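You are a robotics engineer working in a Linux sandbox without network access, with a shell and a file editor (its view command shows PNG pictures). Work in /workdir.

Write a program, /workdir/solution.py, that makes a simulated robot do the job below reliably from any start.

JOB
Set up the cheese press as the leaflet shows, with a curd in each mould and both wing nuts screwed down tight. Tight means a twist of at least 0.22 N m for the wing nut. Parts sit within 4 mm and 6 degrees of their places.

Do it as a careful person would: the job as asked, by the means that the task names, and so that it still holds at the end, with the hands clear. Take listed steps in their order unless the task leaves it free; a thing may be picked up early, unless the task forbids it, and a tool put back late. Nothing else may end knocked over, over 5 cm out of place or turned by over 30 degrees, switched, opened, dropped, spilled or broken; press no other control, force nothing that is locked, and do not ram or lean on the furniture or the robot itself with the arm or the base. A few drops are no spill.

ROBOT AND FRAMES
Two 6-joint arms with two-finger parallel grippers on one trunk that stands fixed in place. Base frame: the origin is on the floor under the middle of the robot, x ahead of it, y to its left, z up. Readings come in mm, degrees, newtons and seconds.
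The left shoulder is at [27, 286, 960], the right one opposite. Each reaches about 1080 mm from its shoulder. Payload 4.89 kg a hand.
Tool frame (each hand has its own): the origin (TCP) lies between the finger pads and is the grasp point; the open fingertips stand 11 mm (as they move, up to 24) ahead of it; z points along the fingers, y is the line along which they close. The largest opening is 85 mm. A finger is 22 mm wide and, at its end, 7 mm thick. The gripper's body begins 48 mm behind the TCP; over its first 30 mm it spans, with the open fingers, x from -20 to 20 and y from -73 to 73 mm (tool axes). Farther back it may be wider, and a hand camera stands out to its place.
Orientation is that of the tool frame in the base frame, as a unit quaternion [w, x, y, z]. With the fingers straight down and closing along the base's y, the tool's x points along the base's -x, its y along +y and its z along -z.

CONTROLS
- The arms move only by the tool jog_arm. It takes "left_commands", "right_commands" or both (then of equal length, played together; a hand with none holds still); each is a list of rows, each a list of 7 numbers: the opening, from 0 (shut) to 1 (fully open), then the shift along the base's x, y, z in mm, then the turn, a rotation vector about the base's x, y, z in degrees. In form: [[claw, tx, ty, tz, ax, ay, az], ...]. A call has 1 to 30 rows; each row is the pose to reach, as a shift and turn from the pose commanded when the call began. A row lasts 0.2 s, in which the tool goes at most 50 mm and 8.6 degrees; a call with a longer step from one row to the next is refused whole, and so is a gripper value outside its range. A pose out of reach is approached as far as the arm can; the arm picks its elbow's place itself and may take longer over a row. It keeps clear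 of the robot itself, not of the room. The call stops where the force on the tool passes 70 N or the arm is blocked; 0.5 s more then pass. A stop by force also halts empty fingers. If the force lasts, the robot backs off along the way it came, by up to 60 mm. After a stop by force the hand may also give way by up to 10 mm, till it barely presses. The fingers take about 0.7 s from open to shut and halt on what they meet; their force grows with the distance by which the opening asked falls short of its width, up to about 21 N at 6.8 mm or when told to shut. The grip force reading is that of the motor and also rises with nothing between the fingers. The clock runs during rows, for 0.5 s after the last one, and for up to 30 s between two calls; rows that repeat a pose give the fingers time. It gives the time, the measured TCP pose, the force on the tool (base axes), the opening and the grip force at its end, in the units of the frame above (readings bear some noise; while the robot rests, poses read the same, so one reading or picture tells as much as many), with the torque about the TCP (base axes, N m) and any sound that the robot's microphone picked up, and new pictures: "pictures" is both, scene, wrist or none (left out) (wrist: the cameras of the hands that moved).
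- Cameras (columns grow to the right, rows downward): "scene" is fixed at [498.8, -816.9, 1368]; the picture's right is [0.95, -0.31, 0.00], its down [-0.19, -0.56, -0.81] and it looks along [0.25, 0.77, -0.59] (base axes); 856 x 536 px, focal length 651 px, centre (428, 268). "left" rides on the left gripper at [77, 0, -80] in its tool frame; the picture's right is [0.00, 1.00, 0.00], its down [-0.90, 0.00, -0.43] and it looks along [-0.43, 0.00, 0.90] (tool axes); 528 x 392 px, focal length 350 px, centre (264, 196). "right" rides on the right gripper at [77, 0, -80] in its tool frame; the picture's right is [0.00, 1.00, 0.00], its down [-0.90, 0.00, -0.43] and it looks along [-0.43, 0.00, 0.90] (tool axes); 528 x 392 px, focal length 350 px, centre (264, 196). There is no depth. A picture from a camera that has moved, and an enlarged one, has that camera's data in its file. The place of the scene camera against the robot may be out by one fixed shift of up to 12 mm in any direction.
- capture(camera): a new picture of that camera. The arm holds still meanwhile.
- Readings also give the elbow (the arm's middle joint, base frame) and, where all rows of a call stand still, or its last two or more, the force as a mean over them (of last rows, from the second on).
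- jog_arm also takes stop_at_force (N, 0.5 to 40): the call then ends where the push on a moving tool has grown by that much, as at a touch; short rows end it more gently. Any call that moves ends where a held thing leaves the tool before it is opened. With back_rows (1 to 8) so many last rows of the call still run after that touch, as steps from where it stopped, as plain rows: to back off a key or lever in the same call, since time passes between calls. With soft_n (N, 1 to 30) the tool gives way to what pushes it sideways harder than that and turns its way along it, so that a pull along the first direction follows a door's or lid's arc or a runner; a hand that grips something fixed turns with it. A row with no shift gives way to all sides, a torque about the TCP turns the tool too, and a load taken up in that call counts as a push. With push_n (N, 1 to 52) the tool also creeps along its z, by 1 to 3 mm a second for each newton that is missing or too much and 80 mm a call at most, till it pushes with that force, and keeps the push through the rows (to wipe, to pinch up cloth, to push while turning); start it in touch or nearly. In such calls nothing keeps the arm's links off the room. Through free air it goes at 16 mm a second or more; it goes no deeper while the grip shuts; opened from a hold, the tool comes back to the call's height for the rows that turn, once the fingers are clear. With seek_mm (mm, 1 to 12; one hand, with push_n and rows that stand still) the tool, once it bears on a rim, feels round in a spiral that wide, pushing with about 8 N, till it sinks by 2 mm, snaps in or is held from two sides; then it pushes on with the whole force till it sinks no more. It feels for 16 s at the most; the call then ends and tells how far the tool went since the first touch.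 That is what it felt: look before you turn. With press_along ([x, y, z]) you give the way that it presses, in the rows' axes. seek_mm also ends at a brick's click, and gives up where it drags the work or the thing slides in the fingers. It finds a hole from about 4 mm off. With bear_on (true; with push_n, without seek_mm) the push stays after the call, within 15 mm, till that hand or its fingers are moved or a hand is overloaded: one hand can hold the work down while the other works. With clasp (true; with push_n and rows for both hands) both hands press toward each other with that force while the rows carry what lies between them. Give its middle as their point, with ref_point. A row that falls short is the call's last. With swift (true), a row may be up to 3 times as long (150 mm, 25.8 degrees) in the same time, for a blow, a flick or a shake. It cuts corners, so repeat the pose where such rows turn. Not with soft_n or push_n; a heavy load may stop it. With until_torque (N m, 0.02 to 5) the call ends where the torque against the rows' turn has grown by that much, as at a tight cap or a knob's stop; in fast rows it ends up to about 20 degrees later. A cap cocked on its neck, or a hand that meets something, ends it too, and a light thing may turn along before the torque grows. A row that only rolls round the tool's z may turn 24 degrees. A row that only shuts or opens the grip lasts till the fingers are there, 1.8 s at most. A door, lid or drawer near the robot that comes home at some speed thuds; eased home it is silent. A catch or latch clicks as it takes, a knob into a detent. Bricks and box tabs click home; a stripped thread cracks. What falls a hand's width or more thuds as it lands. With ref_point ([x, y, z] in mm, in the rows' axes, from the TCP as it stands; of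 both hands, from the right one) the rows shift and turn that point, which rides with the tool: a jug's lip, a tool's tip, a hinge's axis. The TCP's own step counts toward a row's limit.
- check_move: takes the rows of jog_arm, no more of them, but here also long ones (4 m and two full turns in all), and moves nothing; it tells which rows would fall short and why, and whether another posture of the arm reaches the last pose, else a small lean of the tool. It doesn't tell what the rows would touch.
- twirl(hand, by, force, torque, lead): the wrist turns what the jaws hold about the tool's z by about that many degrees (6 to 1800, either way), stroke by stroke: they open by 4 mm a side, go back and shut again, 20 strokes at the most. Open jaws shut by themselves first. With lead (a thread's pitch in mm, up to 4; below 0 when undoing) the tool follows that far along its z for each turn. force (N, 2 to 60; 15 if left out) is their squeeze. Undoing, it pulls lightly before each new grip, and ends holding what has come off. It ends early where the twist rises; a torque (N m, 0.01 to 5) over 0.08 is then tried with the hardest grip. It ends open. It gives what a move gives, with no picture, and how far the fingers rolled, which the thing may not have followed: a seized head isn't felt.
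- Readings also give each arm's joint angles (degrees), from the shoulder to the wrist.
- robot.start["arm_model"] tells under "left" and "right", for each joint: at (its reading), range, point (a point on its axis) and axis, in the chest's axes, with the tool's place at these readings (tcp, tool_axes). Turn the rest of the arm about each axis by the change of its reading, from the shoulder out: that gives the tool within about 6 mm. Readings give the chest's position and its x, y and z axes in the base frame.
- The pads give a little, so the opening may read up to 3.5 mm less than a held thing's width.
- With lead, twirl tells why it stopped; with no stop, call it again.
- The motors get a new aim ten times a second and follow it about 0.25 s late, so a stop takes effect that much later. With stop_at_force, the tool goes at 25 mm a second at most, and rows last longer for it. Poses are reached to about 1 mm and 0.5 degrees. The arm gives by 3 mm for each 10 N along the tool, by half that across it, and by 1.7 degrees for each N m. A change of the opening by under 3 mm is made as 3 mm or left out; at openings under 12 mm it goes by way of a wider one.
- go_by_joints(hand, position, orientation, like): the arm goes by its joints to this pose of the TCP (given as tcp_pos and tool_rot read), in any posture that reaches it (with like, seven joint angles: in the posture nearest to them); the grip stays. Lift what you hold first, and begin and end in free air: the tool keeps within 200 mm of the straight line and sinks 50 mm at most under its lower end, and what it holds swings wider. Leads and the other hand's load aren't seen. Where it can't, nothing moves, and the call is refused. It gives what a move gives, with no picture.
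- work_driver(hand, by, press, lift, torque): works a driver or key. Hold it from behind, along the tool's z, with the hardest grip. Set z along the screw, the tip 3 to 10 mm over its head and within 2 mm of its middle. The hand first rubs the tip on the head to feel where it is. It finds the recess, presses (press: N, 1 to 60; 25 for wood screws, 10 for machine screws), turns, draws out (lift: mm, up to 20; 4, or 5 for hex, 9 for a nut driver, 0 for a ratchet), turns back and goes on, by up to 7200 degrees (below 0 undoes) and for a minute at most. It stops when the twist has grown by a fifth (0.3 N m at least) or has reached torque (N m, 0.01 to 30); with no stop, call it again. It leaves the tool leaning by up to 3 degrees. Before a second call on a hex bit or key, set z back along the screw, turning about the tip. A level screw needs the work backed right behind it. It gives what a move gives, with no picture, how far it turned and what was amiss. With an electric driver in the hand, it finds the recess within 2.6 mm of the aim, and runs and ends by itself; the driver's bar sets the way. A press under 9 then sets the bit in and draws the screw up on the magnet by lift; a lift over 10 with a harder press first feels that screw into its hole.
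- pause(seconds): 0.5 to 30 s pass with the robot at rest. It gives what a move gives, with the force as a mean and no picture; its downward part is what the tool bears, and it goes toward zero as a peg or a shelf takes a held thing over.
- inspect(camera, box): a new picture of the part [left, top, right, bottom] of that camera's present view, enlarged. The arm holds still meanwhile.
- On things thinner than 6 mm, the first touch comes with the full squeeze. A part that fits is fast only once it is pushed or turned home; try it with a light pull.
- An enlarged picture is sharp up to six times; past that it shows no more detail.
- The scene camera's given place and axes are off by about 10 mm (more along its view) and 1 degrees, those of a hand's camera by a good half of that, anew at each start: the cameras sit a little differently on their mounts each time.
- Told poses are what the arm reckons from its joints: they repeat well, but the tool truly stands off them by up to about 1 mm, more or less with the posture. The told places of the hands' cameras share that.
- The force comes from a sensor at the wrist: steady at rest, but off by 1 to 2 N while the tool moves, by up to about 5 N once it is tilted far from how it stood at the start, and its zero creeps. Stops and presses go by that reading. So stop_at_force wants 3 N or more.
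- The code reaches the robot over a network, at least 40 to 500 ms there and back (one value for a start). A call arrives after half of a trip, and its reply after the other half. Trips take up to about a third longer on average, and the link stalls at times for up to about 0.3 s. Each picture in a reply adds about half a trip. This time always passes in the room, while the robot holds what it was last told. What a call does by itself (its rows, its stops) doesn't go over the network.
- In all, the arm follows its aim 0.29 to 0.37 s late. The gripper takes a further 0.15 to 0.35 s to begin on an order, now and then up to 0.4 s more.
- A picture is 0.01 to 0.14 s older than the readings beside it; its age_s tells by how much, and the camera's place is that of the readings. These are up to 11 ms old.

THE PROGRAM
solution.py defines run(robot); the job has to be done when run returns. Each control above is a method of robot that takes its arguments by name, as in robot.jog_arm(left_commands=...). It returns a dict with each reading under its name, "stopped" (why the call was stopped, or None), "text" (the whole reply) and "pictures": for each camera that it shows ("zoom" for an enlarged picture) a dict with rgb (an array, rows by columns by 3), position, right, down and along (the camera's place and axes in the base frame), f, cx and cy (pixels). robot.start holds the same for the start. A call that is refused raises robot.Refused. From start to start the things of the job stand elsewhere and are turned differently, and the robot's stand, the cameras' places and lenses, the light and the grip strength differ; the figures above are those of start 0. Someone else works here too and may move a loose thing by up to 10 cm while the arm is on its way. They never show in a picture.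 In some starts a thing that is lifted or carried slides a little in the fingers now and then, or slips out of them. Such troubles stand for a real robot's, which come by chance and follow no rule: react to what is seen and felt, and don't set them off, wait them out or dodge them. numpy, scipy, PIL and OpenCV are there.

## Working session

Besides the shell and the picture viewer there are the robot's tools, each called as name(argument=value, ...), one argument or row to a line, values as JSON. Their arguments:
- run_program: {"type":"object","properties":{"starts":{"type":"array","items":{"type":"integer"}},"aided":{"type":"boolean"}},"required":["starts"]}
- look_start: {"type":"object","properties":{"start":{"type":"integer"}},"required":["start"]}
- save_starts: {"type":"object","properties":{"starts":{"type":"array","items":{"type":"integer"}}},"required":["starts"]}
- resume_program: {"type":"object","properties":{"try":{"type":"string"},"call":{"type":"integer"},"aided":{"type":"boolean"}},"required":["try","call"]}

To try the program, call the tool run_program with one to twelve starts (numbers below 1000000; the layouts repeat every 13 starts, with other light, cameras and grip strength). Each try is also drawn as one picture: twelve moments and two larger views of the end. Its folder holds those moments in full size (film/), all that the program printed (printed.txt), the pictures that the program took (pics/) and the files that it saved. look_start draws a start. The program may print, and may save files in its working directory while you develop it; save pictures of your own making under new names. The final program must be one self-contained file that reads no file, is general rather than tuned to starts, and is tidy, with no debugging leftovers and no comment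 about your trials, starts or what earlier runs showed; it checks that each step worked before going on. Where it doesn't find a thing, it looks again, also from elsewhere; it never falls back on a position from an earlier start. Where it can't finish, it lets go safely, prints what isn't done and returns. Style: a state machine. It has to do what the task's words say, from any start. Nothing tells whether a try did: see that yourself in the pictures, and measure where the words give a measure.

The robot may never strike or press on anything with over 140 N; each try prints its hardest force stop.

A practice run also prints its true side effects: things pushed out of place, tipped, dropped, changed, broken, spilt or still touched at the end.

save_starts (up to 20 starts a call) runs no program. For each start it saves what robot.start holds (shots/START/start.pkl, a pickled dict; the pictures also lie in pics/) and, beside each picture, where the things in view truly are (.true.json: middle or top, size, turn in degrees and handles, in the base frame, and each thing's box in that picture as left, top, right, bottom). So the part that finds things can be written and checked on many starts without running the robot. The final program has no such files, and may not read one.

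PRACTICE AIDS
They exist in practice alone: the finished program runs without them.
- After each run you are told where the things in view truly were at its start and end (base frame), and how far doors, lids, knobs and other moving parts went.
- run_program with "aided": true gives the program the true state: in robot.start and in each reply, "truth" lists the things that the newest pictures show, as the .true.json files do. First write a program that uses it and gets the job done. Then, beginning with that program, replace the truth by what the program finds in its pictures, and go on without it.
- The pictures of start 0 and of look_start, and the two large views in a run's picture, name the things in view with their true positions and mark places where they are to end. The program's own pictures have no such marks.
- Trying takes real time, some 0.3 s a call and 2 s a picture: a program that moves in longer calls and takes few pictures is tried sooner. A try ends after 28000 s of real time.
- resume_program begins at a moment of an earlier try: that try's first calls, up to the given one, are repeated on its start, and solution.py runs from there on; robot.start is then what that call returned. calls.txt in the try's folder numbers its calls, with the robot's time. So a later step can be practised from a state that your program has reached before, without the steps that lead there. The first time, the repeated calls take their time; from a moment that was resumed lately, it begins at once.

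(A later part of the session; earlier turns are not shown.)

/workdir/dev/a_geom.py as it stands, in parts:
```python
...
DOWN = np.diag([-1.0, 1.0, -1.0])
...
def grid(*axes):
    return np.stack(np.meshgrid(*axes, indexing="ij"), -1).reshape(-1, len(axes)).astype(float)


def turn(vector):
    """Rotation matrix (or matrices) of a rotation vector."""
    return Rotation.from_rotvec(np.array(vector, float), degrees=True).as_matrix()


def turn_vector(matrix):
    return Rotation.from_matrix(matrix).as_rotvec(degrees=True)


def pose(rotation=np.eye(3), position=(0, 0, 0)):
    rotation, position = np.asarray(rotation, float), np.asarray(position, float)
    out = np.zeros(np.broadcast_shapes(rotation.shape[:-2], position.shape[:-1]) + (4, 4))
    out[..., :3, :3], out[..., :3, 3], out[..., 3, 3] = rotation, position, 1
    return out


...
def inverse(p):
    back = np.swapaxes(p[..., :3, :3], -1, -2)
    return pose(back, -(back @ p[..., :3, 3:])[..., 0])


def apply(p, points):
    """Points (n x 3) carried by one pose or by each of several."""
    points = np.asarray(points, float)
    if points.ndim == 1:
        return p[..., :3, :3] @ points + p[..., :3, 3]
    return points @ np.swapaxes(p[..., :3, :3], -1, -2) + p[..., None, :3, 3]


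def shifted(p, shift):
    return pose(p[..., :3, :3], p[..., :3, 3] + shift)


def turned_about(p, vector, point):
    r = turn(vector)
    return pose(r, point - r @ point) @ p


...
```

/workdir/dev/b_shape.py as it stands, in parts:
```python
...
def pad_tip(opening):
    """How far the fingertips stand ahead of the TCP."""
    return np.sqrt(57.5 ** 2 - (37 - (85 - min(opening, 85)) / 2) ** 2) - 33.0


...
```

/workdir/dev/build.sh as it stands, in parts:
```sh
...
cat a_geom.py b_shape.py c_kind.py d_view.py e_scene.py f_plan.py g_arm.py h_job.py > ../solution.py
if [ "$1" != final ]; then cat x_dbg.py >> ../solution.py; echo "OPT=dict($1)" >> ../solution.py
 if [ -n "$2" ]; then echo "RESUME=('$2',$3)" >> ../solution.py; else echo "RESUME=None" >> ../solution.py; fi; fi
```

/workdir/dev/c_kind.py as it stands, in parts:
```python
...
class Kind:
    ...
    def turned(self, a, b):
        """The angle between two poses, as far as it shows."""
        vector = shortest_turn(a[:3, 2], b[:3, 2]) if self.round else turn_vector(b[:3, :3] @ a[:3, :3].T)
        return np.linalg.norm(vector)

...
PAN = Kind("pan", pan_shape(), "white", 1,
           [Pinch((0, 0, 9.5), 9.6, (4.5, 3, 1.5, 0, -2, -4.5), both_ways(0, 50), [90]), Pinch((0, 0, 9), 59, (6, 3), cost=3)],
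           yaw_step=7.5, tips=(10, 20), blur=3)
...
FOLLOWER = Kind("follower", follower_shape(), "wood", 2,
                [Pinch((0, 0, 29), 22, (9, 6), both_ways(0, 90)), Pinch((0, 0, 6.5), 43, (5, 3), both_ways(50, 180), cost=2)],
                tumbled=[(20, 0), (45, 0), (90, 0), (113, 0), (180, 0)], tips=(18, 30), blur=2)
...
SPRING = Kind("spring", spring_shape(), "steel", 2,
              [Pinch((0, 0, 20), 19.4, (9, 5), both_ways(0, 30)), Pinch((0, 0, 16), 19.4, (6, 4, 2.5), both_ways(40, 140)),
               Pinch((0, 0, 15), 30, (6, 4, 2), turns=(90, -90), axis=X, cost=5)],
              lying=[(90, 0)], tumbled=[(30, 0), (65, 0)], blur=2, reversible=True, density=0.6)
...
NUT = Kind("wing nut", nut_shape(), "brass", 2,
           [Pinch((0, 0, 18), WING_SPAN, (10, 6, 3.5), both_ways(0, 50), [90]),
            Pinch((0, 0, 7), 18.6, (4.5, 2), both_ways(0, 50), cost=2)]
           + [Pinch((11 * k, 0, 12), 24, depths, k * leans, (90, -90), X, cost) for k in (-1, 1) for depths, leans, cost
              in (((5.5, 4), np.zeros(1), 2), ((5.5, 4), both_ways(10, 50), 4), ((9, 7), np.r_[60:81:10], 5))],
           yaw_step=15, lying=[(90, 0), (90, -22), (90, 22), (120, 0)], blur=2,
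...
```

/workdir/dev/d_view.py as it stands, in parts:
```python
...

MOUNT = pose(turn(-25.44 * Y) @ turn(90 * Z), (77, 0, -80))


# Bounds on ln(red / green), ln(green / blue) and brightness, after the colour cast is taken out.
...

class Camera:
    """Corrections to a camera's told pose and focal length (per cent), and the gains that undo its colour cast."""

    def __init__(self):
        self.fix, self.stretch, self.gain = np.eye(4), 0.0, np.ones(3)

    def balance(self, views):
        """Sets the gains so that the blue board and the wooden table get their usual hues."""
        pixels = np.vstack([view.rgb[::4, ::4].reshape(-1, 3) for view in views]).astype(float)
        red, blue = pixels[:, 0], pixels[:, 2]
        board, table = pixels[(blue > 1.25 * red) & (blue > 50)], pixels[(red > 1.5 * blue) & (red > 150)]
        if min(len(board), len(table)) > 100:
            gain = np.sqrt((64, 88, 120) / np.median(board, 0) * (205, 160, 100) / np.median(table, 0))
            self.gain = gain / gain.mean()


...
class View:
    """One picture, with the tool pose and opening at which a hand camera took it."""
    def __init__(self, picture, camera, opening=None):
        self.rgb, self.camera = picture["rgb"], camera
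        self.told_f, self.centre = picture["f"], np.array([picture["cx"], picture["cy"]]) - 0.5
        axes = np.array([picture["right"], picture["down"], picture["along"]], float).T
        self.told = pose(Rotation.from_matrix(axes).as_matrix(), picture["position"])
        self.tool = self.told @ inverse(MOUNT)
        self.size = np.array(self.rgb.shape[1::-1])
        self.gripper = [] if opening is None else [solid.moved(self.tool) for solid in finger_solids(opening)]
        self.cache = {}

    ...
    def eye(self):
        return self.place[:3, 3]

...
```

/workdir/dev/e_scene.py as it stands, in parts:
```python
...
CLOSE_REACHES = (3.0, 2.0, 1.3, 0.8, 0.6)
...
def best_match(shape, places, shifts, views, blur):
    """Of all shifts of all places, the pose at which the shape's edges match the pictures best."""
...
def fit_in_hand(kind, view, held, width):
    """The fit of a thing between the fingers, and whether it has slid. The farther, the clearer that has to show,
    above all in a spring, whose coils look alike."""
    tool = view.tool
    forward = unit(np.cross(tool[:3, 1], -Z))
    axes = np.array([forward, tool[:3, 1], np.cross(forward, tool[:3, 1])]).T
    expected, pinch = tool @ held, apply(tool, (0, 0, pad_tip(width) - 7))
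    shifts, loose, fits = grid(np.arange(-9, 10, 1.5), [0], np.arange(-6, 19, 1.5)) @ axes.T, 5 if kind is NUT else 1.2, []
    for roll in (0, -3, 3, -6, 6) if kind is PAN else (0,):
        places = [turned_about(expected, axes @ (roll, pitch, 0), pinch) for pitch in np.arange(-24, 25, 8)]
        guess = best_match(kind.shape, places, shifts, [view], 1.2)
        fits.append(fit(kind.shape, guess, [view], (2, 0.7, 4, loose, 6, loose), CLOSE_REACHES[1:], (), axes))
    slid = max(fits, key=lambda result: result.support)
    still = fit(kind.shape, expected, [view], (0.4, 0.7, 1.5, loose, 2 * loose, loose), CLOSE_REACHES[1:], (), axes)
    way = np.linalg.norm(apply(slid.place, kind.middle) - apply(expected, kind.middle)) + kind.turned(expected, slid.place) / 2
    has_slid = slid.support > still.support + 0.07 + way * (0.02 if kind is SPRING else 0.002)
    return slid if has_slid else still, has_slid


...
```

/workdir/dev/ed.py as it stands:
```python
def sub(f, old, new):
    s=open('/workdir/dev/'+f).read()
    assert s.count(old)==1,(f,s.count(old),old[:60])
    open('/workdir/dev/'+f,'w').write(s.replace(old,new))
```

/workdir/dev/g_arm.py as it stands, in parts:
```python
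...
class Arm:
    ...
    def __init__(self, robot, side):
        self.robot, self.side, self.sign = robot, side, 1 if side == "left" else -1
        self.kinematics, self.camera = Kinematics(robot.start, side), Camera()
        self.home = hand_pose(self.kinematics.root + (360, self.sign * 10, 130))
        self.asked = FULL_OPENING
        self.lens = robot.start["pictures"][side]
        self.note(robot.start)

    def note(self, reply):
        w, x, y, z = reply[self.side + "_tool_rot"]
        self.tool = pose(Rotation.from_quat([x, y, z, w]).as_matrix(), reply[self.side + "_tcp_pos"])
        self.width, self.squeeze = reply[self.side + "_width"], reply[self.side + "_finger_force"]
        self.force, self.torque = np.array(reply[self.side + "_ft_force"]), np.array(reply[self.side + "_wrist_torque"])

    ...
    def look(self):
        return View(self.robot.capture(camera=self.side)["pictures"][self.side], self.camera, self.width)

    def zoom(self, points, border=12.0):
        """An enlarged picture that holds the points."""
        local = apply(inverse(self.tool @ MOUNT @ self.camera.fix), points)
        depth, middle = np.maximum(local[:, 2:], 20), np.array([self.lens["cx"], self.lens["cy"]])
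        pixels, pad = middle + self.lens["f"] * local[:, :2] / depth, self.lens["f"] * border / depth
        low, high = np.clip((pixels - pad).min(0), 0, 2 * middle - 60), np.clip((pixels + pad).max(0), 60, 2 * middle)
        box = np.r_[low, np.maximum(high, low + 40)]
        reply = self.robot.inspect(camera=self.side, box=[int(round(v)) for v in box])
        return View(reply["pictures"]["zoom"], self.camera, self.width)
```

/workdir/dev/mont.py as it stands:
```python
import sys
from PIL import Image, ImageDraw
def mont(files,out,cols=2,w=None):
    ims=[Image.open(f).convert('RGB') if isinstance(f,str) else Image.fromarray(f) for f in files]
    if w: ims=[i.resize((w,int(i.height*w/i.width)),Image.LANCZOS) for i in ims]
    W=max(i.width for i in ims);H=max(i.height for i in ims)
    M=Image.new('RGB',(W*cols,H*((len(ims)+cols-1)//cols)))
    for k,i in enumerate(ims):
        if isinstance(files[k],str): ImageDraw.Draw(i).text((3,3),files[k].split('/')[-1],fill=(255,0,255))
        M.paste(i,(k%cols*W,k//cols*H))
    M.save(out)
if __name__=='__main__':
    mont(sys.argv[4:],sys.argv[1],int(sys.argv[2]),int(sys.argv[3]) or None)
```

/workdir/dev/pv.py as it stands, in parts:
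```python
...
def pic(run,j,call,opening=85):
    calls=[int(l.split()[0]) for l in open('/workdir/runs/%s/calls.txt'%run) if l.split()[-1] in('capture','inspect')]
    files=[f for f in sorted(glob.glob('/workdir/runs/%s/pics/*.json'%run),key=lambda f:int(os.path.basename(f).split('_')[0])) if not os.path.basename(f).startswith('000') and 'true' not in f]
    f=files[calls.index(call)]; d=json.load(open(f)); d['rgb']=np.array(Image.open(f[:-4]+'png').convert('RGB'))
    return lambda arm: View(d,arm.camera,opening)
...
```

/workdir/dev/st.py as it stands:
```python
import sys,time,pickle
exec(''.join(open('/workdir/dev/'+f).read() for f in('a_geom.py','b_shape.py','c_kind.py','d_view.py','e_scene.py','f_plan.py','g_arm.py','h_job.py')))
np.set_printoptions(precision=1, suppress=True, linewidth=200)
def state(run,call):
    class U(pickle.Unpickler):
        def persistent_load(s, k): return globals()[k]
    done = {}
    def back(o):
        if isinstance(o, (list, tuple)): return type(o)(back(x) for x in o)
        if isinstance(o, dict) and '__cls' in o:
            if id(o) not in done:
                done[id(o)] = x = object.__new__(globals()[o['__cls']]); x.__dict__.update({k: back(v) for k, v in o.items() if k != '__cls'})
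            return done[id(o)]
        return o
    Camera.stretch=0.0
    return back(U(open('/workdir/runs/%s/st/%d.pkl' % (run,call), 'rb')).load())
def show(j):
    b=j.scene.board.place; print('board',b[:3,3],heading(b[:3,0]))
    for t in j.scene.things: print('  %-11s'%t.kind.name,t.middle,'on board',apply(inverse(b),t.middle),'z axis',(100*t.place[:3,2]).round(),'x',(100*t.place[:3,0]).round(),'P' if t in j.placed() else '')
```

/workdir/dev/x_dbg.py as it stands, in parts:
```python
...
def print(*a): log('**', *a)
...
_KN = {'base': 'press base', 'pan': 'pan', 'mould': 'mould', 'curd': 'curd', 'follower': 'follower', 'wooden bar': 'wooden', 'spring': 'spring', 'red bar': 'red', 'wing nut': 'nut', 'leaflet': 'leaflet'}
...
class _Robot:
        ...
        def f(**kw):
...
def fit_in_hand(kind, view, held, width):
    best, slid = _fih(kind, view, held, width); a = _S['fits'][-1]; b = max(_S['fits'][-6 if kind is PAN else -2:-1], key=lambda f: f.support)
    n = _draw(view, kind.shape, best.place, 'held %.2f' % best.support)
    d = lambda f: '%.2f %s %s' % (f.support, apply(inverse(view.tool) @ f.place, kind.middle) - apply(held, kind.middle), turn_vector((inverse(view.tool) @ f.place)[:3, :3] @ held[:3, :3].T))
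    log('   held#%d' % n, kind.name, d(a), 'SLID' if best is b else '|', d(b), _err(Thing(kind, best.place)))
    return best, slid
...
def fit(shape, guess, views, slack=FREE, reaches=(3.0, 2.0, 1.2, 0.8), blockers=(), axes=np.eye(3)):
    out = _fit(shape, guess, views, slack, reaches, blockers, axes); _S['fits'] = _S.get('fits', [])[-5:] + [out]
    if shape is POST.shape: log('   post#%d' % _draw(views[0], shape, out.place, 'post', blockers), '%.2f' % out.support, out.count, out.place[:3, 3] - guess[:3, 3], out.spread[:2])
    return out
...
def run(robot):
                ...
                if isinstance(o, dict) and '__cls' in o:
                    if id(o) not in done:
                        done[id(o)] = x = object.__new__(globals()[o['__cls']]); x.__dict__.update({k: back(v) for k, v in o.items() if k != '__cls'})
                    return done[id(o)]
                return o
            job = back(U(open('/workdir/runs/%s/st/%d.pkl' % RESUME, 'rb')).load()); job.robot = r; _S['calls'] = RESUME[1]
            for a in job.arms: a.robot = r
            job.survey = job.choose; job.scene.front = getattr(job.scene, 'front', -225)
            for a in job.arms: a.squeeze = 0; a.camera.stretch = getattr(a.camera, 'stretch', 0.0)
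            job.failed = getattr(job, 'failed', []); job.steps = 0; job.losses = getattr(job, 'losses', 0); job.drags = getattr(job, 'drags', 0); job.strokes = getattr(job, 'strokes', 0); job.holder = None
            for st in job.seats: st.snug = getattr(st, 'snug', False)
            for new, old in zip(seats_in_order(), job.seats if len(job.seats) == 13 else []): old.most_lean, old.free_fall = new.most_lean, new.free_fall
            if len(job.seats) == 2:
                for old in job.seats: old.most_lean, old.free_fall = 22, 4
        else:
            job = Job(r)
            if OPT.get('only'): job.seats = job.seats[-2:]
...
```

```bash
cd /workdir/dev; python3 - <<'E'
from ed import sub
sub('d_view.py','''    """Corrections to a camera's told pose and focal length (per cent), and the gains that undo its colour cast."""

    def __init__(self):
        self.fix, self.stretch, self.gain = np.eye(4), 0.0, np.ones(3)
''','''    """A hand camera: where it is told to sit on the tool, the corrections to that pose and to its focal length (per
    cent), and the gains that undo its colour cast."""

    def __init__(self):
        self.mount, self.told_mounts = MOUNT, []
        self.fix, self.stretch, self.gain = np.eye(4), 0.0, np.ones(3)

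    def note_mount(self, tool, picture):
        """Averages the told place on the tool over the pictures taken so far."""
        self.told_mounts.append(inverse(tool) @ told_pose(picture))
        mean = np.mean(self.told_mounts, axis=0)
        self.mount = pose(Rotation.from_matrix(mean[:3, :3]).as_matrix(), mean[:3, 3])
''')
sub('d_view.py','''class Camera:''','''def told_pose(picture):
    axes = np.array([picture["right"], picture["down"], picture["along"]], float).T
    return pose(Rotation.from_matrix(axes).as_matrix(), picture["position"])


class Camera:''')
sub('d_view.py','''        axes = np.array([picture["right"], picture["down"], picture["along"]], float).T
        self.told = pose(Rotation.from_matrix(axes).as_matrix(), picture["position"])
        self.tool = self.told @ inverse(MOUNT)
''','''        self.told = told_pose(picture)
        self.tool = self.told @ inverse(camera.mount)
''')
sub('d_view.py','''MOUNT = pose(turn(-25.44 * Y) @ turn(90 * Z), (77, 0, -80))

''','''MOUNT = pose(turn(-25.44 * Y) @ turn(90 * Z), (77, 0, -80))
''')
sub('g_arm.py','''        self.note(robot.start)
''','''        self.note(robot.start)
        self.camera.note_mount(self.tool, self.lens)
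''')
sub('g_arm.py','''        return View(self.robot.capture(camera=self.side)["pictures"][self.side], self.camera, self.width)
''','''        reply = self.robot.capture(camera=self.side)
        self.note(reply)
        self.camera.note_mount(self.tool, reply["pictures"][self.side])
        return View(reply["pictures"][self.side], self.camera, self.width)
''')
sub('g_arm.py','inverse(self.tool @ MOUNT @ self.camera.fix)','inverse(self.tool @ self.camera.mount @ self.camera.fix)')
sub('x_dbg.py',"a.squeeze = 0; a.camera.stretch = getattr(a.camera, 'stretch', 0.0)","a.squeeze = 0; a.camera.stretch = getattr(a.camera, 'stretch', 0.0); a.camera.mount = getattr(a.camera, 'mount', MOUNT); a.camera.told_mounts = getattr(a.camera, 'told_mounts', [MOUNT] * 9)")
sub('st.py',"Camera.stretch=0.0","Camera.stretch=0.0; Camera.mount=MOUNT")
E
cd ../runs/029_start41;  awk -F'[[ ]' '$2>=172 && $2<=250' log.txt | cut -c1-200 | head -90
```

```text
[172 370s]    fingers 36 36.4 N 0.0 Tz 0.01 [-0.1 -0.2  0.2]
[173 372s] CHECK_FITTED follower [779.   11.3 840.5]
[174 372s]    fit#61 follower 0.79/0.80 moved [-0.1  0.3  0.2] 0.0 tilt 0.0 z 80.2 ERR [-1.1 -0.4 -0.3] tilt 0
[174 372s] LOCATE follower [850.7 428.4 758.1]
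[178 379s]    fit#62 follower 0.79/0.80 moved [-0.   0.2 -0.1] 0.3 tilt 30.6 z -0.0 ERR [-0.3 -0.4  1.9] tilt 31
[178 379s]    pin#63 follower 0.79/0.80 moved [-0.   0.2 -0.1] 0.3 tilt 30.6 z -0.0 ERR [-0.3 -0.4  1.9] tilt 31
[178 379s] TAKE follower [850.7 428.6 757.9]
[178 379s]    grasp left lean 31 cost 1.2 [850.5 441.7 780. ] 22.0 36.0 0 release lean 0 [743.8  62.7 866.2]
[180 387s]    fit#64 follower 0.85/0.88 moved [-0.1  0.4 -0.3] 0.8 tilt 31.4 z -0.2 ERR [-0.4 -0.   1.6] tilt 31
[180 387s]    fit#65 follower 0.80/0.81 moved [-0.1  0.1 -0.4] 0.8 tilt 31.4 z -0.3 ERR [-0.4 -0.3  1.5] tilt 31
[181 391s]    feel left None [-0.1 -0.9 -0.8]
[182 392s]    fingers 0 21.6 N 44.0 Tz 0.00 [-0.1 -0.8 -0.2]
[183 394s] CARRY follower [850.6 428.7 757.5]
[184 394s]    held#66 follower 0.83 [ 0.2 -0.1  0.3] [-0.1 -0.4 -0. ] | 0.84 [ 0.  -0.1  0.6] [-0.1 -0.2 -0. ] ERR [-0.5 -0.9  0.7] tilt 31
[186 404s] FIT_IN follower [850.5 428.1 781.7]
[187 404s]    fit#67 base 0.74/0.79 moved [-0.2  0.  -0. ] 0.1 tilt 0.0 z 0.0 ERR [-0.8  0.2 -0.1] tilt 0
[188 404s]    held#68 follower 0.49 [ 0.1 -0.   0.5] [ 0.1 -0.3  0. ] | 0.58 [7.  0.  5.8] [ -0.1 -13.9  -0. ] ERR [-1.1 -0.3  6.1] tilt 0
[188 404s]    fit#69 mould 0.76/0.78 moved [-0.3  0.3  0. ] 0.0 tilt 0.0 z 32.0 ERR [-0.8 -0.  -0.4] tilt 0
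[190 408s]    feel left 9.5 [-0.5  0.4  1.5]
[190 408s] ** The follower stuck 6.5 mm over its seat.
[193 410s]    fit#70 base 0.74/0.80 moved [-0.1 -0.3  0. ] 0.0 tilt 0.0 z 0.0 ERR [-0.9 -0.1 -0.1] tilt 0
[194 410s]    held#71 follower 0.48 [ 0.1 -0.   0.6] [ 0.  -0.2  0. ] | 0.56 [6.6 0.1 1.8] [  0.2 -19.3   0. ] ERR [-0.8 -1.1  5.9] tilt 1
[194 410s]    fit#72 mould 0.72/0.77 moved [ 0.1 -0.1  0. ] 0.0 tilt 0.0 z 32.0 ERR [-0.9 -0.4 -0.4] tilt 0
[196 413s]    feel left 9.2 [-0.4 -0.2  1.1]
[196 413s] ** The follower stuck 6.2 mm over its seat.
[199 416s]    fit#73 base 0.72/0.77 moved [ 0.4  0.1 -0. ] 0.0 tilt 0.0 z 0.0 ERR [-0.5  0.  -0.1] tilt 0
[200 416s]    held#74 follower 0.46 [ 0.1 -0.1  0.5] [ 0.  -0.2  0. ] SLID 0.74 [ 7.6  0.4 -2.7] [-0.2 -5.8 -0. ] ERR [-2.5  6.2  9.3] tilt 1
[200 416s]    fit#75 mould 0.76/0.79 moved [ 0.4 -0.9  0. ] 0.0 tilt 0.0 z 32.0 ERR [-0.1 -0.2 -0.4] tilt 0
[202 418s]    fit#76 base 0.79/0.85 moved [-0.  0.  0.] 0.0 tilt 0.0 z 0.0 ERR [-0.5  0.1 -0.1] tilt 0
[203 418s]    held#77 follower 0.75 [-0.  -0.1  0.1] [0.1 0.5 0. ] | 0.75 [ 1.3  0.2 -2.8] [-0.1 -5.6 -0. ] ERR [-2.5  5.6  9.2] tilt 6
[203 418s]    fit#78 mould 0.57/0.62 moved [ 0.1 -0.1  0. ] 0.0 tilt 0.0 z 32.0 ERR [-1.   1.7 -2.4] tilt 4
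[205 421s]    feel left 13.9 [-0.6  0.6  0. ]
[205 421s] ** The follower stuck 10.9 mm over its seat.
[208 424s]    fit#79 base 0.75/0.81 moved [ 0.1  0.2 -0. ] 0.0 tilt 0.0 z 0.0 ERR [-0.4  0.2 -0.1] tilt 0
[209 424s]    held#80 follower 0.76 [-0.  -0.1 -0.3] [-0.  -0.2  0. ] | 0.68 [ 2.  -0.1 -4.1] [-0.1 -7.3 -0. ] ERR [-2.2  6.5 10. ] tilt 4
[209 424s]    fit#81 mould 0.55/0.59 moved [ 0.2 -0.2  0. ] 0.0 tilt 0.0 z 32.0 ERR [-0.7  1.7 -2.4] tilt 4
[211 426s]    feel left 14.5 [-0.8  0.5  1.2]
[211 426s] ** The follower stuck 11.5 mm over its seat.
[214 429s]    fit#82 base 0.79/0.86 moved [-0.1 -0.1  0. ] 0.1 tilt 0.0 z 0.0 ERR [-0.5  0.2 -0.1] tilt 0
[215 429s]    held#83 follower 0.72 [ 0.1 -0.1 -0. ] [0. 0. 0.] | 0.71 [-0.5  0.2 -1.2] [-0.1 -7.2 -0. ] ERR [-1.9  6.5 10.1] tilt 4
[215 429s]    fit#84 mould 0.47/0.57 moved [-0.3  0.2 -0. ] 0.0 tilt 0.0 z 32.0 ERR [-2.   1.8 -3.4] tilt 7
[217 432s]    feel left 14.1 [-0.1  0.2  1.2]
[217 432s] ** The follower stuck 11.1 mm over its seat.
[220 435s]    fit#85 base 0.76/0.81 moved [-0.1 -0.2 -0. ] 0.0 tilt 0.0 z 0.0 ERR [-0.6  0.  -0.1] tilt 0
[221 435s]    held#86 follower 0.70 [0.  0.  0.2] [-0.   0.3 -0. ] | 0.67 [ 1.7 -0.2 -1.1] [ 0.1 -9.2  0. ] ERR [-2.5  6.2  9.8] tilt 4
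[221 435s]    fit#87 mould 0.59/0.64 moved [0.2 0.1 0. ] 0.0 tilt 0.0 z 32.0 ERR [ 0.1  2.7 -3.4] tilt 7
[223 438s]    feel left 13.6 [-0.1  0.9  1.5]
[223 438s] ** The follower stuck 10.6 mm over its seat.
[226 440s]    fit#88 base 0.81/0.86 moved [0.  0.1 0. ] 0.0 tilt 0.0 z 0.0 ERR [-0.5  0.1 -0.1] tilt 0
[227 440s]    held#89 follower 0.72 [ 0.  -0.2 -0.1] [0.1 0.  0. ] | 0.70 [-0.5  0.2 -1.5] [-0.1 -8.1 -0. ] ERR [-2.2  5.8  9.6] tilt 4
[227 440s]    fit#90 mould 0.58/0.62 moved [-0.2  0.1  0. ] 0.0 tilt 0.0 z 32.0 ERR [-1.   2.8 -3.4] tilt 8
[229 443s]    feel left 14.1 [-0.2  0.1  0.2]
[229 443s] ** The follower stuck 11.1 mm over its seat.
[231 446s] ** Trouble: the follower does not go in
[231 446s] RECOVER follower [744.8  58.8 858.6]
[232 447s] SET_ASIDE follower [744.8  58.8 858.6]
[235 457s]    held#91 follower 0.28 [-0.  -0.  -0.2] [-0.   0.2 -0. ] SLID 0.78 [-8.9 -0.4 10.1] [-0.1  5.9 -0. ] ERR [-0.5  0.6 -1.3] tilt 4
[235 457s] CARRY follower [674.5 236.6 768.7]
[236 457s]    held#92 follower 0.85 [ 0.1 -0.1 -0.2] [-0.1 -0.7  0. ] | 0.90 [ 0.6 -0.  -1. ] [ 0.1 -1.7  0. ] ERR [-0.4  0.6 -1. ] tilt 4
[238 466s] FIT_IN follower [674.6 236.6 769. ]
[239 466s]    fit#93 base 0.65/0.79 moved [-0.1 -0.1 -0. ] 0.2 tilt 0.0 z 0.0 ERR [-0.7  0.  -0.1] tilt 0
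[240 466s]    held#94 follower 0.84 [ 0.1 -0.1 -0.1] [-0.  -0.7  0. ] | 0.72 [ 7.5 -0.  -6.6] [ 0.1  8.4 -0. ] ERR [-0.8  0.5 -1.1] tilt 2
[240 466s]    fit#95 mould 0.74/0.90 moved [ 0.4 -0.5  0. ] 0.0 tilt 0.0 z 32.0 ERR [-0.7 -0.6 -0.4] tilt 0
[242 471s]    feel left 2.5 [-0.3  0.   1.2]
[243 472s]    fingers 36 36.4 N 0.1 Tz 0.01 [-0.5 -0.1 -0.1]
[244 474s] CHECK_FITTED follower [744.3  61.4 840.5]
[245 474s]    fit#96 follower 0.76/0.78 moved [-0.3 -0.8  0. ] 0.1 tilt 0.1 z 80.0 ERR [-1.   0.6 -0.4] tilt 0
[245 474s] LOCATE wooden bar [ 820.3 -210.   758.3]
[250 488s]    fit#97 wooden bar 0.91/0.93 moved [ 0.   0.3 -0.3] 0.5 tilt 0.5 z 9.0 ERR [ 0.4 -0.7 -0. ] tilt 0
[250 488s]    pin#98 wooden bar 0.91/0.93 moved [ 0.   0.3 -0.3] 0.0 tilt 0.0 z 9.0 ERR [ 0.4 -0.7 -0. ] tilt 0
[250 488s] TAKE wooden bar [ 820.4 -209.7  758. ]
[250 488s]    grasp right lean 0 cost 0.0 [ 820.7 -233.7  774.1] 36.0 50.0 0 release lean 0 [748.3  56.2 883.1]
```

```bash
cd /workdir; python3 dev/mont.py /tmp/m.png 3 600 runs/029_start41/ov/0{66,68,71,74,77,91}.jpg
```

```text
(no output)
```

View /tmp/m.png

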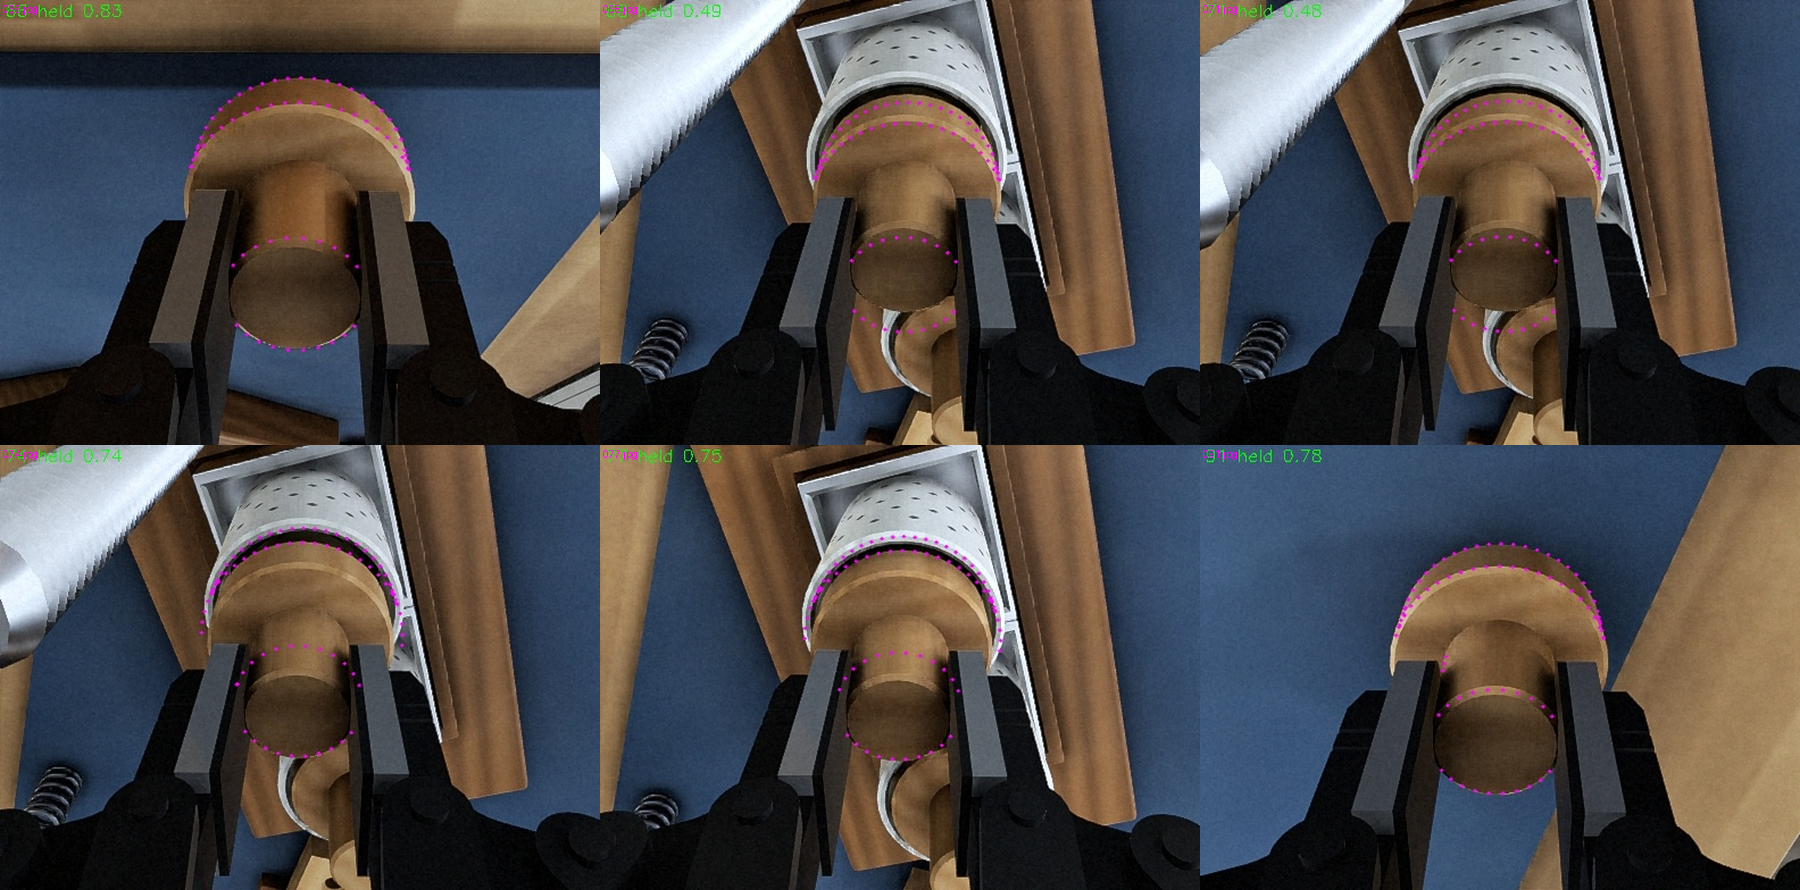

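```bash
cd /workdir/dev; python3 - <<'E'
from ed import sub
sub('e_scene.py','''    """The fit of a thing between the fingers, and whether it has slid. The farther, the clearer that has to show,
    above all in a spring, whose coils look alike."""''','''    """The fit of a thing between the fingers, and whether it has slid. The farther, the clearer that has to show,
    above all sideways, and in a spring, whose coils look alike."""''')
sub('e_scene.py','''    shifts, loose, fits = grid(np.arange(-9, 10, 1.5), [0], np.arange(-6, 19, 1.5)) @ axes.T, 5 if kind is NUT else 1.2, []
    for roll in (0, -3, 3, -6, 6) if kind is PAN else (0,):
        places = [turned_about(expected, axes @ (roll, pitch, 0), pinch) for pitch in np.arange(-24, 25, 8)]
        guess = best_match(kind.shape, places, shifts, [view], 1.2)
        fits.append(fit(kind.shape, guess, [view], (2, 0.7, 4, loose, 6, loose), CLOSE_REACHES[1:], (), axes))
    slid = max(fits, key=lambda result: result.support)
    still = fit(kind.shape, expected, [view], (0.4, 0.7, 1.5, loose, 2 * loose, loose), CLOSE_REACHES[1:], (), axes)
    way = np.linalg.norm(apply(slid.place, kind.middle) - apply(expected, kind.middle)) + kind.turned(expected, slid.place) / 2
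    has_slid = slid.support > still.support + 0.07 + way * (0.02 if kind is SPRING else 0.002)
    return slid if has_slid else still, has_slid
''','''    shifts, loose = grid(np.arange(-9, 10, 1.5), [0], np.arange(-6, 19, 1.5)) @ axes.T, 5 if kind is NUT else 1.2
    guesses = [shifted(expected, -drop * Z) for drop in (3, 6, 9, 12)]
    for roll in (0, -3, 3, -6, 6) if kind is PAN else (0,):
        places = [turned_about(expected, axes @ (roll, pitch, 0), pinch) for pitch in np.arange(-24, 25, 8)]
        guesses.append(best_match(kind.shape, places, shifts, [view], 1.2))

    def merit(result):
        shift = apply(result.place, kind.middle) - apply(expected, kind.middle)
        way = np.linalg.norm(shift * (3, 3, 1)) + kind.turned(expected, result.place) / 2
        return result.support - way * (0.02 if kind is SPRING else 0.002)

    fitted = lambda guess, slack: fit(kind.shape, guess, [view], slack, CLOSE_REACHES[1:], (), axes)
    slid = max((fitted(guess, (2, 0.7, 4, loose, 6, loose)) for guess in guesses), key=merit)
    still = fitted(expected, (0.4, 0.7, 1.5, loose, 2 * loose, loose))
    return (slid, True) if merit(slid) > still.support + 0.07 else (still, False)
''')
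sub('x_dbg.py','''a = _S['fits'][-1]; b = max(_S['fits'][-6 if kind is PAN else -2:-1], key=lambda f: f.support)''','''a = _S['fits'][-1]; b = best if slid else max(_S['fits'][-10 if kind is PAN else -6:-1], key=lambda f: f.support)
    T = [t for t in _S['truth'] if _KN.get(kind.name, '?') in t['name']]; T = T and min(T, key=lambda t: np.linalg.norm(t['centre'] - apply(best.place, kind.middle)))
    _S['held'] = _S.get('held', []) + [(_S['calls'], kind.name, held, width, view.camera.fix, view.camera.stretch, view.camera.mount, T, best.place)]; pickle.dump(_S['held'], open('held.pkl', 'wb'))''')
sub('x_dbg.py',"_S.get('fits', [])[-5:]","_S.get('fits', [])[-11:]")
E
cat > /tmp/p.py <<'E'
exec(open('/workdir/dev/pv.py').read())
run='029_start41'; j=state(run,174); arm=j.arms[0]
v=pic(run,j,184,21.6)(arm)
held=pose(DOWN,(0,0,pad_tip(22)-9+29)); b,s=fit_in_hand(FOLLOWER,v,held,22); held=inverse(v.tool)@b.place; print(b.support,s,held[:3,3])
for c in (188,194,200,203,209,235):
    v=pic(run,j,c,21.6)(arm); t0=time.time(); b,s=fit_in_hand(FOLLOWER,v,held,22); h=inverse(v.tool)@b.place
    print(c,'%.2f'%b.support,s,apply(h,FOLLOWER.middle)-apply(held,FOLLOWER.middle),turn_vector(h[:3,:3]@held[:3,:3].T),'%.2f s'%(time.time()-t0))
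E
OMP_NUM_THREADS=1 python3 /tmp/p.py; grep -h 'SLID' ../runs/02[469]_*/log.txt | sed 's/.*held#[0-9]* //' | awk '{print}' | cut -c1-170 | head -70
```

```text
0.8190579555241035 False [ 0.1 -0.  44.5]
188 0.83 True [-0.3 -0.1  5.8] [0.  0.3 0. ] 0.07 s
194 0.80 True [ 0.2 -0.1  3.9] [ 0.   1.9 -0. ] 0.07 s
200 0.81 True [-0.3 -0.1  5.8] [-0.   0.6  0. ] 0.07 s
203 0.85 True [-0.3 -0.   5.8] [-0.   0.4  0. ] 0.07 s
209 0.86 True [-0.5 -0.   5.7] [ 0. -1.  0.] 0.08 s
235 0.91 True [-0.8 -0.   6. ] [ 0.1 -1.4  0. ] 0.08 s
pan 0.50 [ 0.2 -0.  -0.3] [-0.2  1.7 -0.1] SLID 0.74 [-2.6  0.1  3.5] [-0.2  2.  -0.3] ERR [-0.5 -3.2 -4.4] tilt 1
mould 0.72 [ 0.  -0.1  0.2] [ 0.2  0.8 -0. ] SLID 0.86 [-0.2 -0.   3.5] [ 0.  -0.7  0. ] ERR [-0.7  0.9 -1. ] tilt 0
wooden bar 0.13 [-0.   0.1 -0. ] [0.  0.2 0.3] SLID 0.95 [-1.3  0.  -7.1] [ 0.   6.6 -0.3] ERR [-0.2 -0.5 -1. ] tilt 6
pan 0.58 [0.  0.  1.6] [-0.  -0.7 -0.1] SLID 0.90 [0.5 0.  5.2] [ 0.  -0.2  0.1] ERR [ 0.6  0.3 -0.3] tilt 0
follower 0.56 [0.1 0.1 0. ] [ 0.  -0.2 -0. ] SLID 0.78 [-0.1  0.1  0.3] [-0.1  0.5  0.1] ERR [0.4 0.8 0.7] tilt 0
wooden bar 0.80 [ 0.  -0.  -0.7] [-0.   0.2  0.2] SLID 0.98 [ 1.  -0.1 -1.3] [-0.  -0.   0.2] ERR [ 0.3 -1.3  0.4] tilt 0
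red bar 0.82 [ 0.   0.  -0.5] [-0.   0.5 -0.3] SLID 0.93 [ 0.8  0.1 -1.8] [ 0.  -0.1 -0.3] ERR [ 0.1 -1.6  0.2] tilt 0
curd 0.70 [-0.2 -0.3 -0.1] [-0.2  0.2 -0.2] SLID 0.83 [-1.2 -0.2  0.9] [-0.1  0.  -0.2] ERR [ 1.9  0.4 -0.3] tilt 90
wooden bar 0.89 [ 0.1  0.  -0.2] [ 0.   0.1 -0. ] SLID 0.97 [ 0.5  0.  -0.3] [ 0.   0.2 -0. ] ERR [-0.8  1.   0.4] tilt 0
curd 0.77 [-0.  -0.   0.5] [ 0.   0.1 -0. ] SLID 0.85 [-0.8  0.1  1.5] [ 0.1  0.1 -0. ] ERR [ 0.9 -0.6 -1.6] tilt 0
follower 0.84 [-0.  -0.1 -0.9] [ 0.1 -0.7  0. ] SLID 0.93 [-1.2  0.1  1. ] [ 0.1 -0.1  0. ] ERR [-0.1 -0.  -2. ] tilt 0
mould 0.52 [0.1 0.2 0.5] [-0.4  0.1  0.1] SLID 0.87 [1.6 0.1 2.2] [-0.1 -1.   0. ] ERR [ 0.5 -0.6 -0.3] tilt 0
spring 0.54 [-0.   0.  -0.4] [-0.   0.6  0. ] SLID 0.70 [-0.   0.1  2.4] [ 0.   0.2 -0. ] ERR [-0.2  0.3 -2.2] tilt 0
pan 0.54 [0.2 0.1 0.3] [-0.4  1.3  0.1] SLID 0.88 [ 0.5 -0.6 -0.5] [ 3.5  1.5 -0.1] ERR [-0.4  1.2  0.9] tilt 1
pan 0.79 [-0.1 -0.  -1.7] [-0.1 -0.8  0. ] SLID 0.88 [ 0.5  0.1 -2.4] [ 0.  -0.2  0.1] ERR [ 1.5 -0.  -4.1] tilt 0
pan 0.72 [-0.  -0.7  0.2] [ 0.9 -0.7  0.4] SLID 0.86 [ 1.9  0.1 -3.3] [-0.   0.1 -0. ] ERR [ 1.5 -0.8 -4.2] tilt 0
curd 0.68 [ 0.1  0.2 -0.1] [-0.3 -0.4 -0. ] SLID 0.84 [ 1.2 -0.  -1.3] [ 0.1  0.4 -0. ] ERR [ 0.7 -2.7 -4.1] tilt 0
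spring 0.59 [0.1 0.2 0.3] [ 0.  -0.6 -0. ] SLID 0.74 [-0.3  0.1 -2.3] [-0.1  1.3  0. ] ERR [ 0.4 -0.  -0.8] tilt 0
pan 0.54 [0.1 0.4 1. ] [-0.7 -1.4 -0.3] SLID 0.92 [ 0.1 -0.1  6. ] [ 0.1 -0.   0.2] ERR [-0.1 -0.1 -0.8] tilt 1
wooden bar 0.70 [-0.   0.4  0.1] [ 0.1  1.5 -0.4] SLID 0.81 [0.1 0.  2.7] [ 0.   3.7 -0.1] ERR [-0.2  0.2  0.2] tilt 4
pan 0.43 [-0.1  0.   0.9] [ 0.  -2.2  0.1] SLID 0.89 [0.4 0.  6.8] [ 0.   0.7 -0.1] ERR [-0.5 -0.   0. ] tilt 0
mould 0.73 [ 0.1 -0.1  0.5] [-0.1  1.9  0. ] SLID 0.88 [ 1.2 -0.  -0.2] [ 0.  -0.8 -0. ] ERR [ 0.4 -0.1 -0.3] tilt 1
curd 0.78 [-0.1 -0.   0. ] [ 0.1  0.1 -0. ] SLID 0.86 [-0.8 -0.2  0.8] [ 0.4  0.2 -0.1] ERR [ 0.2 -0.7 -0.5] tilt 0
wing nut 0.60 [-0.3  0.5  0. ] [-1.6  4.7  1.3] SLID 0.71 [-1.7  0.3  2.2] [-4.2  2.2  3. ] ERR [-0.9 -0.3 -4. ] tilt 8
pan 0.60 [-0.1  0.  -0.4] [ 0.  -0.1 -0.2] SLID 0.73 [-6.2  0.1 15.1] [ -0.2 -14.5  -0.3] ERR [  5.   -2.8 -15.3] tilt 6
mould 0.80 [0.3 0.1 0.5] [ 0.2  0.9 -0. ] SLID 0.88 [ 0.8 -0.1 -0. ] [ 0.5  1.2 -0. ] ERR [ 0.   0.5 -0.8] tilt 1
red bar 0.83 [-0.   0.  -0.1] [ 0.   0.1 -0.2] SLID 0.93 [-0.7  0.  -0.2] [ 0.   0.1 -0.2] ERR [ 0.4 -0.2 -0.3] tilt 0
pan 0.37 [ 0.2 -0.   0.6] [ 0.1  0.4 -0.1] SLID 0.95 [ 0.8 -0.  -5.8] [ 0.1  0.3 -0. ] ERR [-1.7 -1.2  6.3] tilt 0
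pan 0.63 [ 0.1 -0.   0. ] [ 0.   2.  -0.1] SLID 0.86 [ 6.5  0.  -3.2] [ 0.   0.6 -0.1] ERR [-3.8  3.7  6.1] tilt 0
pan 0.77 [ 0.  -0.7 -0.6] [1.1 1.  0.3] SLID 0.92 [ 0.6  0.  -2.4] [ 0.1  0.2 -0.2] ERR [-0.4 -0.9  6.4] tilt 0
pan 0.51 [ 0.1 -0.  -0.2] [ 0.1  2.4 -0.2] SLID 0.93 [ 0.4 -0.  -2.7] [ 0.2  0.1 -0.1] ERR [-1.1 -0.7  6.1] tilt 0
pan 0.76 [ 0.1  0.6 -1. ] [-0.7  1.7 -0.7] SLID 0.95 [ 0.5 -0.  -2.7] [ 0.1  0.6 -0.2] ERR [ 0.1 -0.7  6.7] tilt 0
pan 0.77 [ 0.  -0.6 -0.9] [0.9 0.8 0.3] SLID 0.95 [ 0.7  0.1 -2.7] [-0.   0.2 -0.1] ERR [-0.  -0.3  6.8] tilt 0
red bar 0.84 [-0.   0.1 -0.3] [ 0.   0.1 -0.2] SLID 0.92 [-1.   0.1 -1. ] [ 0.  -0.3 -0.2] ERR [0.5 0.1 0.1] tilt 0
curd 0.76 [-0.1  0.   0.6] [-0.2  0.   0. ] SLID 0.84 [-0.8  0.   1.2] [-0.1 -0.1  0. ] ERR [-0.3 -1.9 -0.8] tilt 0
follower 0.72 [-0.1 -0.1 -0.5] [ 0.1  0.5 -0. ] SLID 0.81 [-1.2 -0.   1.5] [ 0.   3.8 -0. ] ERR [ 0.5  0.5 -1. ] tilt 22
spring 0.68 [-0.4 -0.   0.1] [ 0.  -0.4  0. ] SLID 0.82 [-1.4 -0.   0.3] [-0.  -1.3 -0.1] ERR [ 0.3 -0.1 -1. ] tilt 1
red bar 0.67 [-0.  -0.2 -0.1] [-0.   0.8  0.1] SLID 0.85 [0.4 0.  5. ] [-0.   5.3 -0.1] ERR [-0.2  0.1 -1.4] tilt 3
pan 0.61 [ 0.1 -0.3  0.1] [ 0.6  0.8 -0.2] SLID 0.93 [ 0.3 -0.5 -0.3] [ 5.3  1.2 -0.1] ERR [-0.  -0.1  0.5] tilt 2
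follower 0.46 [ 0.1 -0.1  0.5] [ 0.  -0.2  0. ] SLID 0.74 [ 7.6  0.4 -2.7] [-0.2 -5.8 -0. ] ERR [-2.5  6.2  9.3] tilt 1
follower 0.28 [-0.  -0.  -0.2] [-0.   0.2 -0. ] SLID 0.78 [-8.9 -0.4 10.1] [-0.1  5.9 -0. ] ERR [-0.5  0.6 -1.3] tilt 4
mould 0.77 [0.4 0.1 0.3] [-0.1 -0.6 -0. ] SLID 0.86 [ 1.  -0.1 -0.3] [ 0.2 -0.4  0. ] ERR [0.4 0.3 0.5] tilt 0
mould 0.78 [0.4 0.1 0.5] [-0.1 -0.6 -0. ] SLID 0.86 [ 1.  -0.  -0.1] [ 0.1 -0.4  0. ] ERR [ 0.5 -0.2  0.3] tilt 0
wooden bar 0.90 [-0.1  0.1 -0.1] [ 0.  -0.1 -0.1] SLID 0.98 [-0.6  0.1 -0.2] [ 0.  -0.3 -0.1] ERR [ 0. -0. -0.] tilt 0
wing nut 0.41 [ 0.2  0.1 -0.4] [-0.6 -8.5 -0.9] SLID 0.58 [-5.5  0.1 13.2] [-3.8  2.9  1.1] ERR [-2.1 -0.9 -5.5] tilt 14
wooden bar 0.38 [ 0.  -0.1 -0.7] [-0.   2.6 -0.1] SLID 0.96 [-2.1 -0.  -7. ] [-0.  -0.3 -0.1] ERR [-0.6  3.4 -1.8] tilt 0
spring 0.40 [0.1 0.1 0.3] [ 0.   0.1 -0. ] SLID 0.71 [ 1.2  0.  -7.3] [ 0.1  0.8 -0. ] ERR [-4.9 -0.2 -2.4] tilt 0
spring 0.53 [-0.2 -0.1 -0.8] [0.  0.4 0.1] SLID 0.78 [ 0.2 -0.1 -4.9] [-0.   1.2 -0. ] ERR [ 3.4  3.1 -0.3] tilt 89
spring 0.41 [-0.4 -0.   0.1] [-0.   0.4 -0. ] SLID 0.75 [-5.3  0.1  0.5] [ 0.  -1.9  0.1] ERR [-3.9  4.5 -6.1] tilt 12
red bar 0.37 [-0.  -0.5 -0.5] [-0.1  1.   0.2] SLID 0.91 [ 1.2 -0.  -6.5] [-0.  -0.1  0.1] ERR [-1.2 -3.4 -1.8] tilt 0
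wing nut 0.38 [-0.   0.8 -0.3] [-1.5  1.4  0.6] SLID 0.89 [-1.2  0.6 -3.4] [-1.4 -0.2  0.6] ERR [-2.4 -1.1 -3.5] tilt 89
wing nut 0.23 [ 0.1 -0.2  0.1] [-1.5 -1.9  0.7] SLID 0.76 [-1.6  0.1 -3.5] [ 0.2 -1.   0.3] ERR [ 0.5 -1.4 -5.1] tilt 1
wing nut 0.24 [0.1 0.1 0.2] [-0.1 -1.5 -0.4] SLID 0.79 [-1.6  0.1 -3.5] [-0.7 -0.4  0.1] ERR [-2.8 -1.3 -3.8] tilt 0
wing nut 0.33 [-0.2 -0.4 -1.4] [-0.2  0.7  2.6] SLID 0.75 [-0.  -0.3 -4.2] [4.5 2.2 0.2] ERR [-3.5 -2.  -2.3] tilt 7
```

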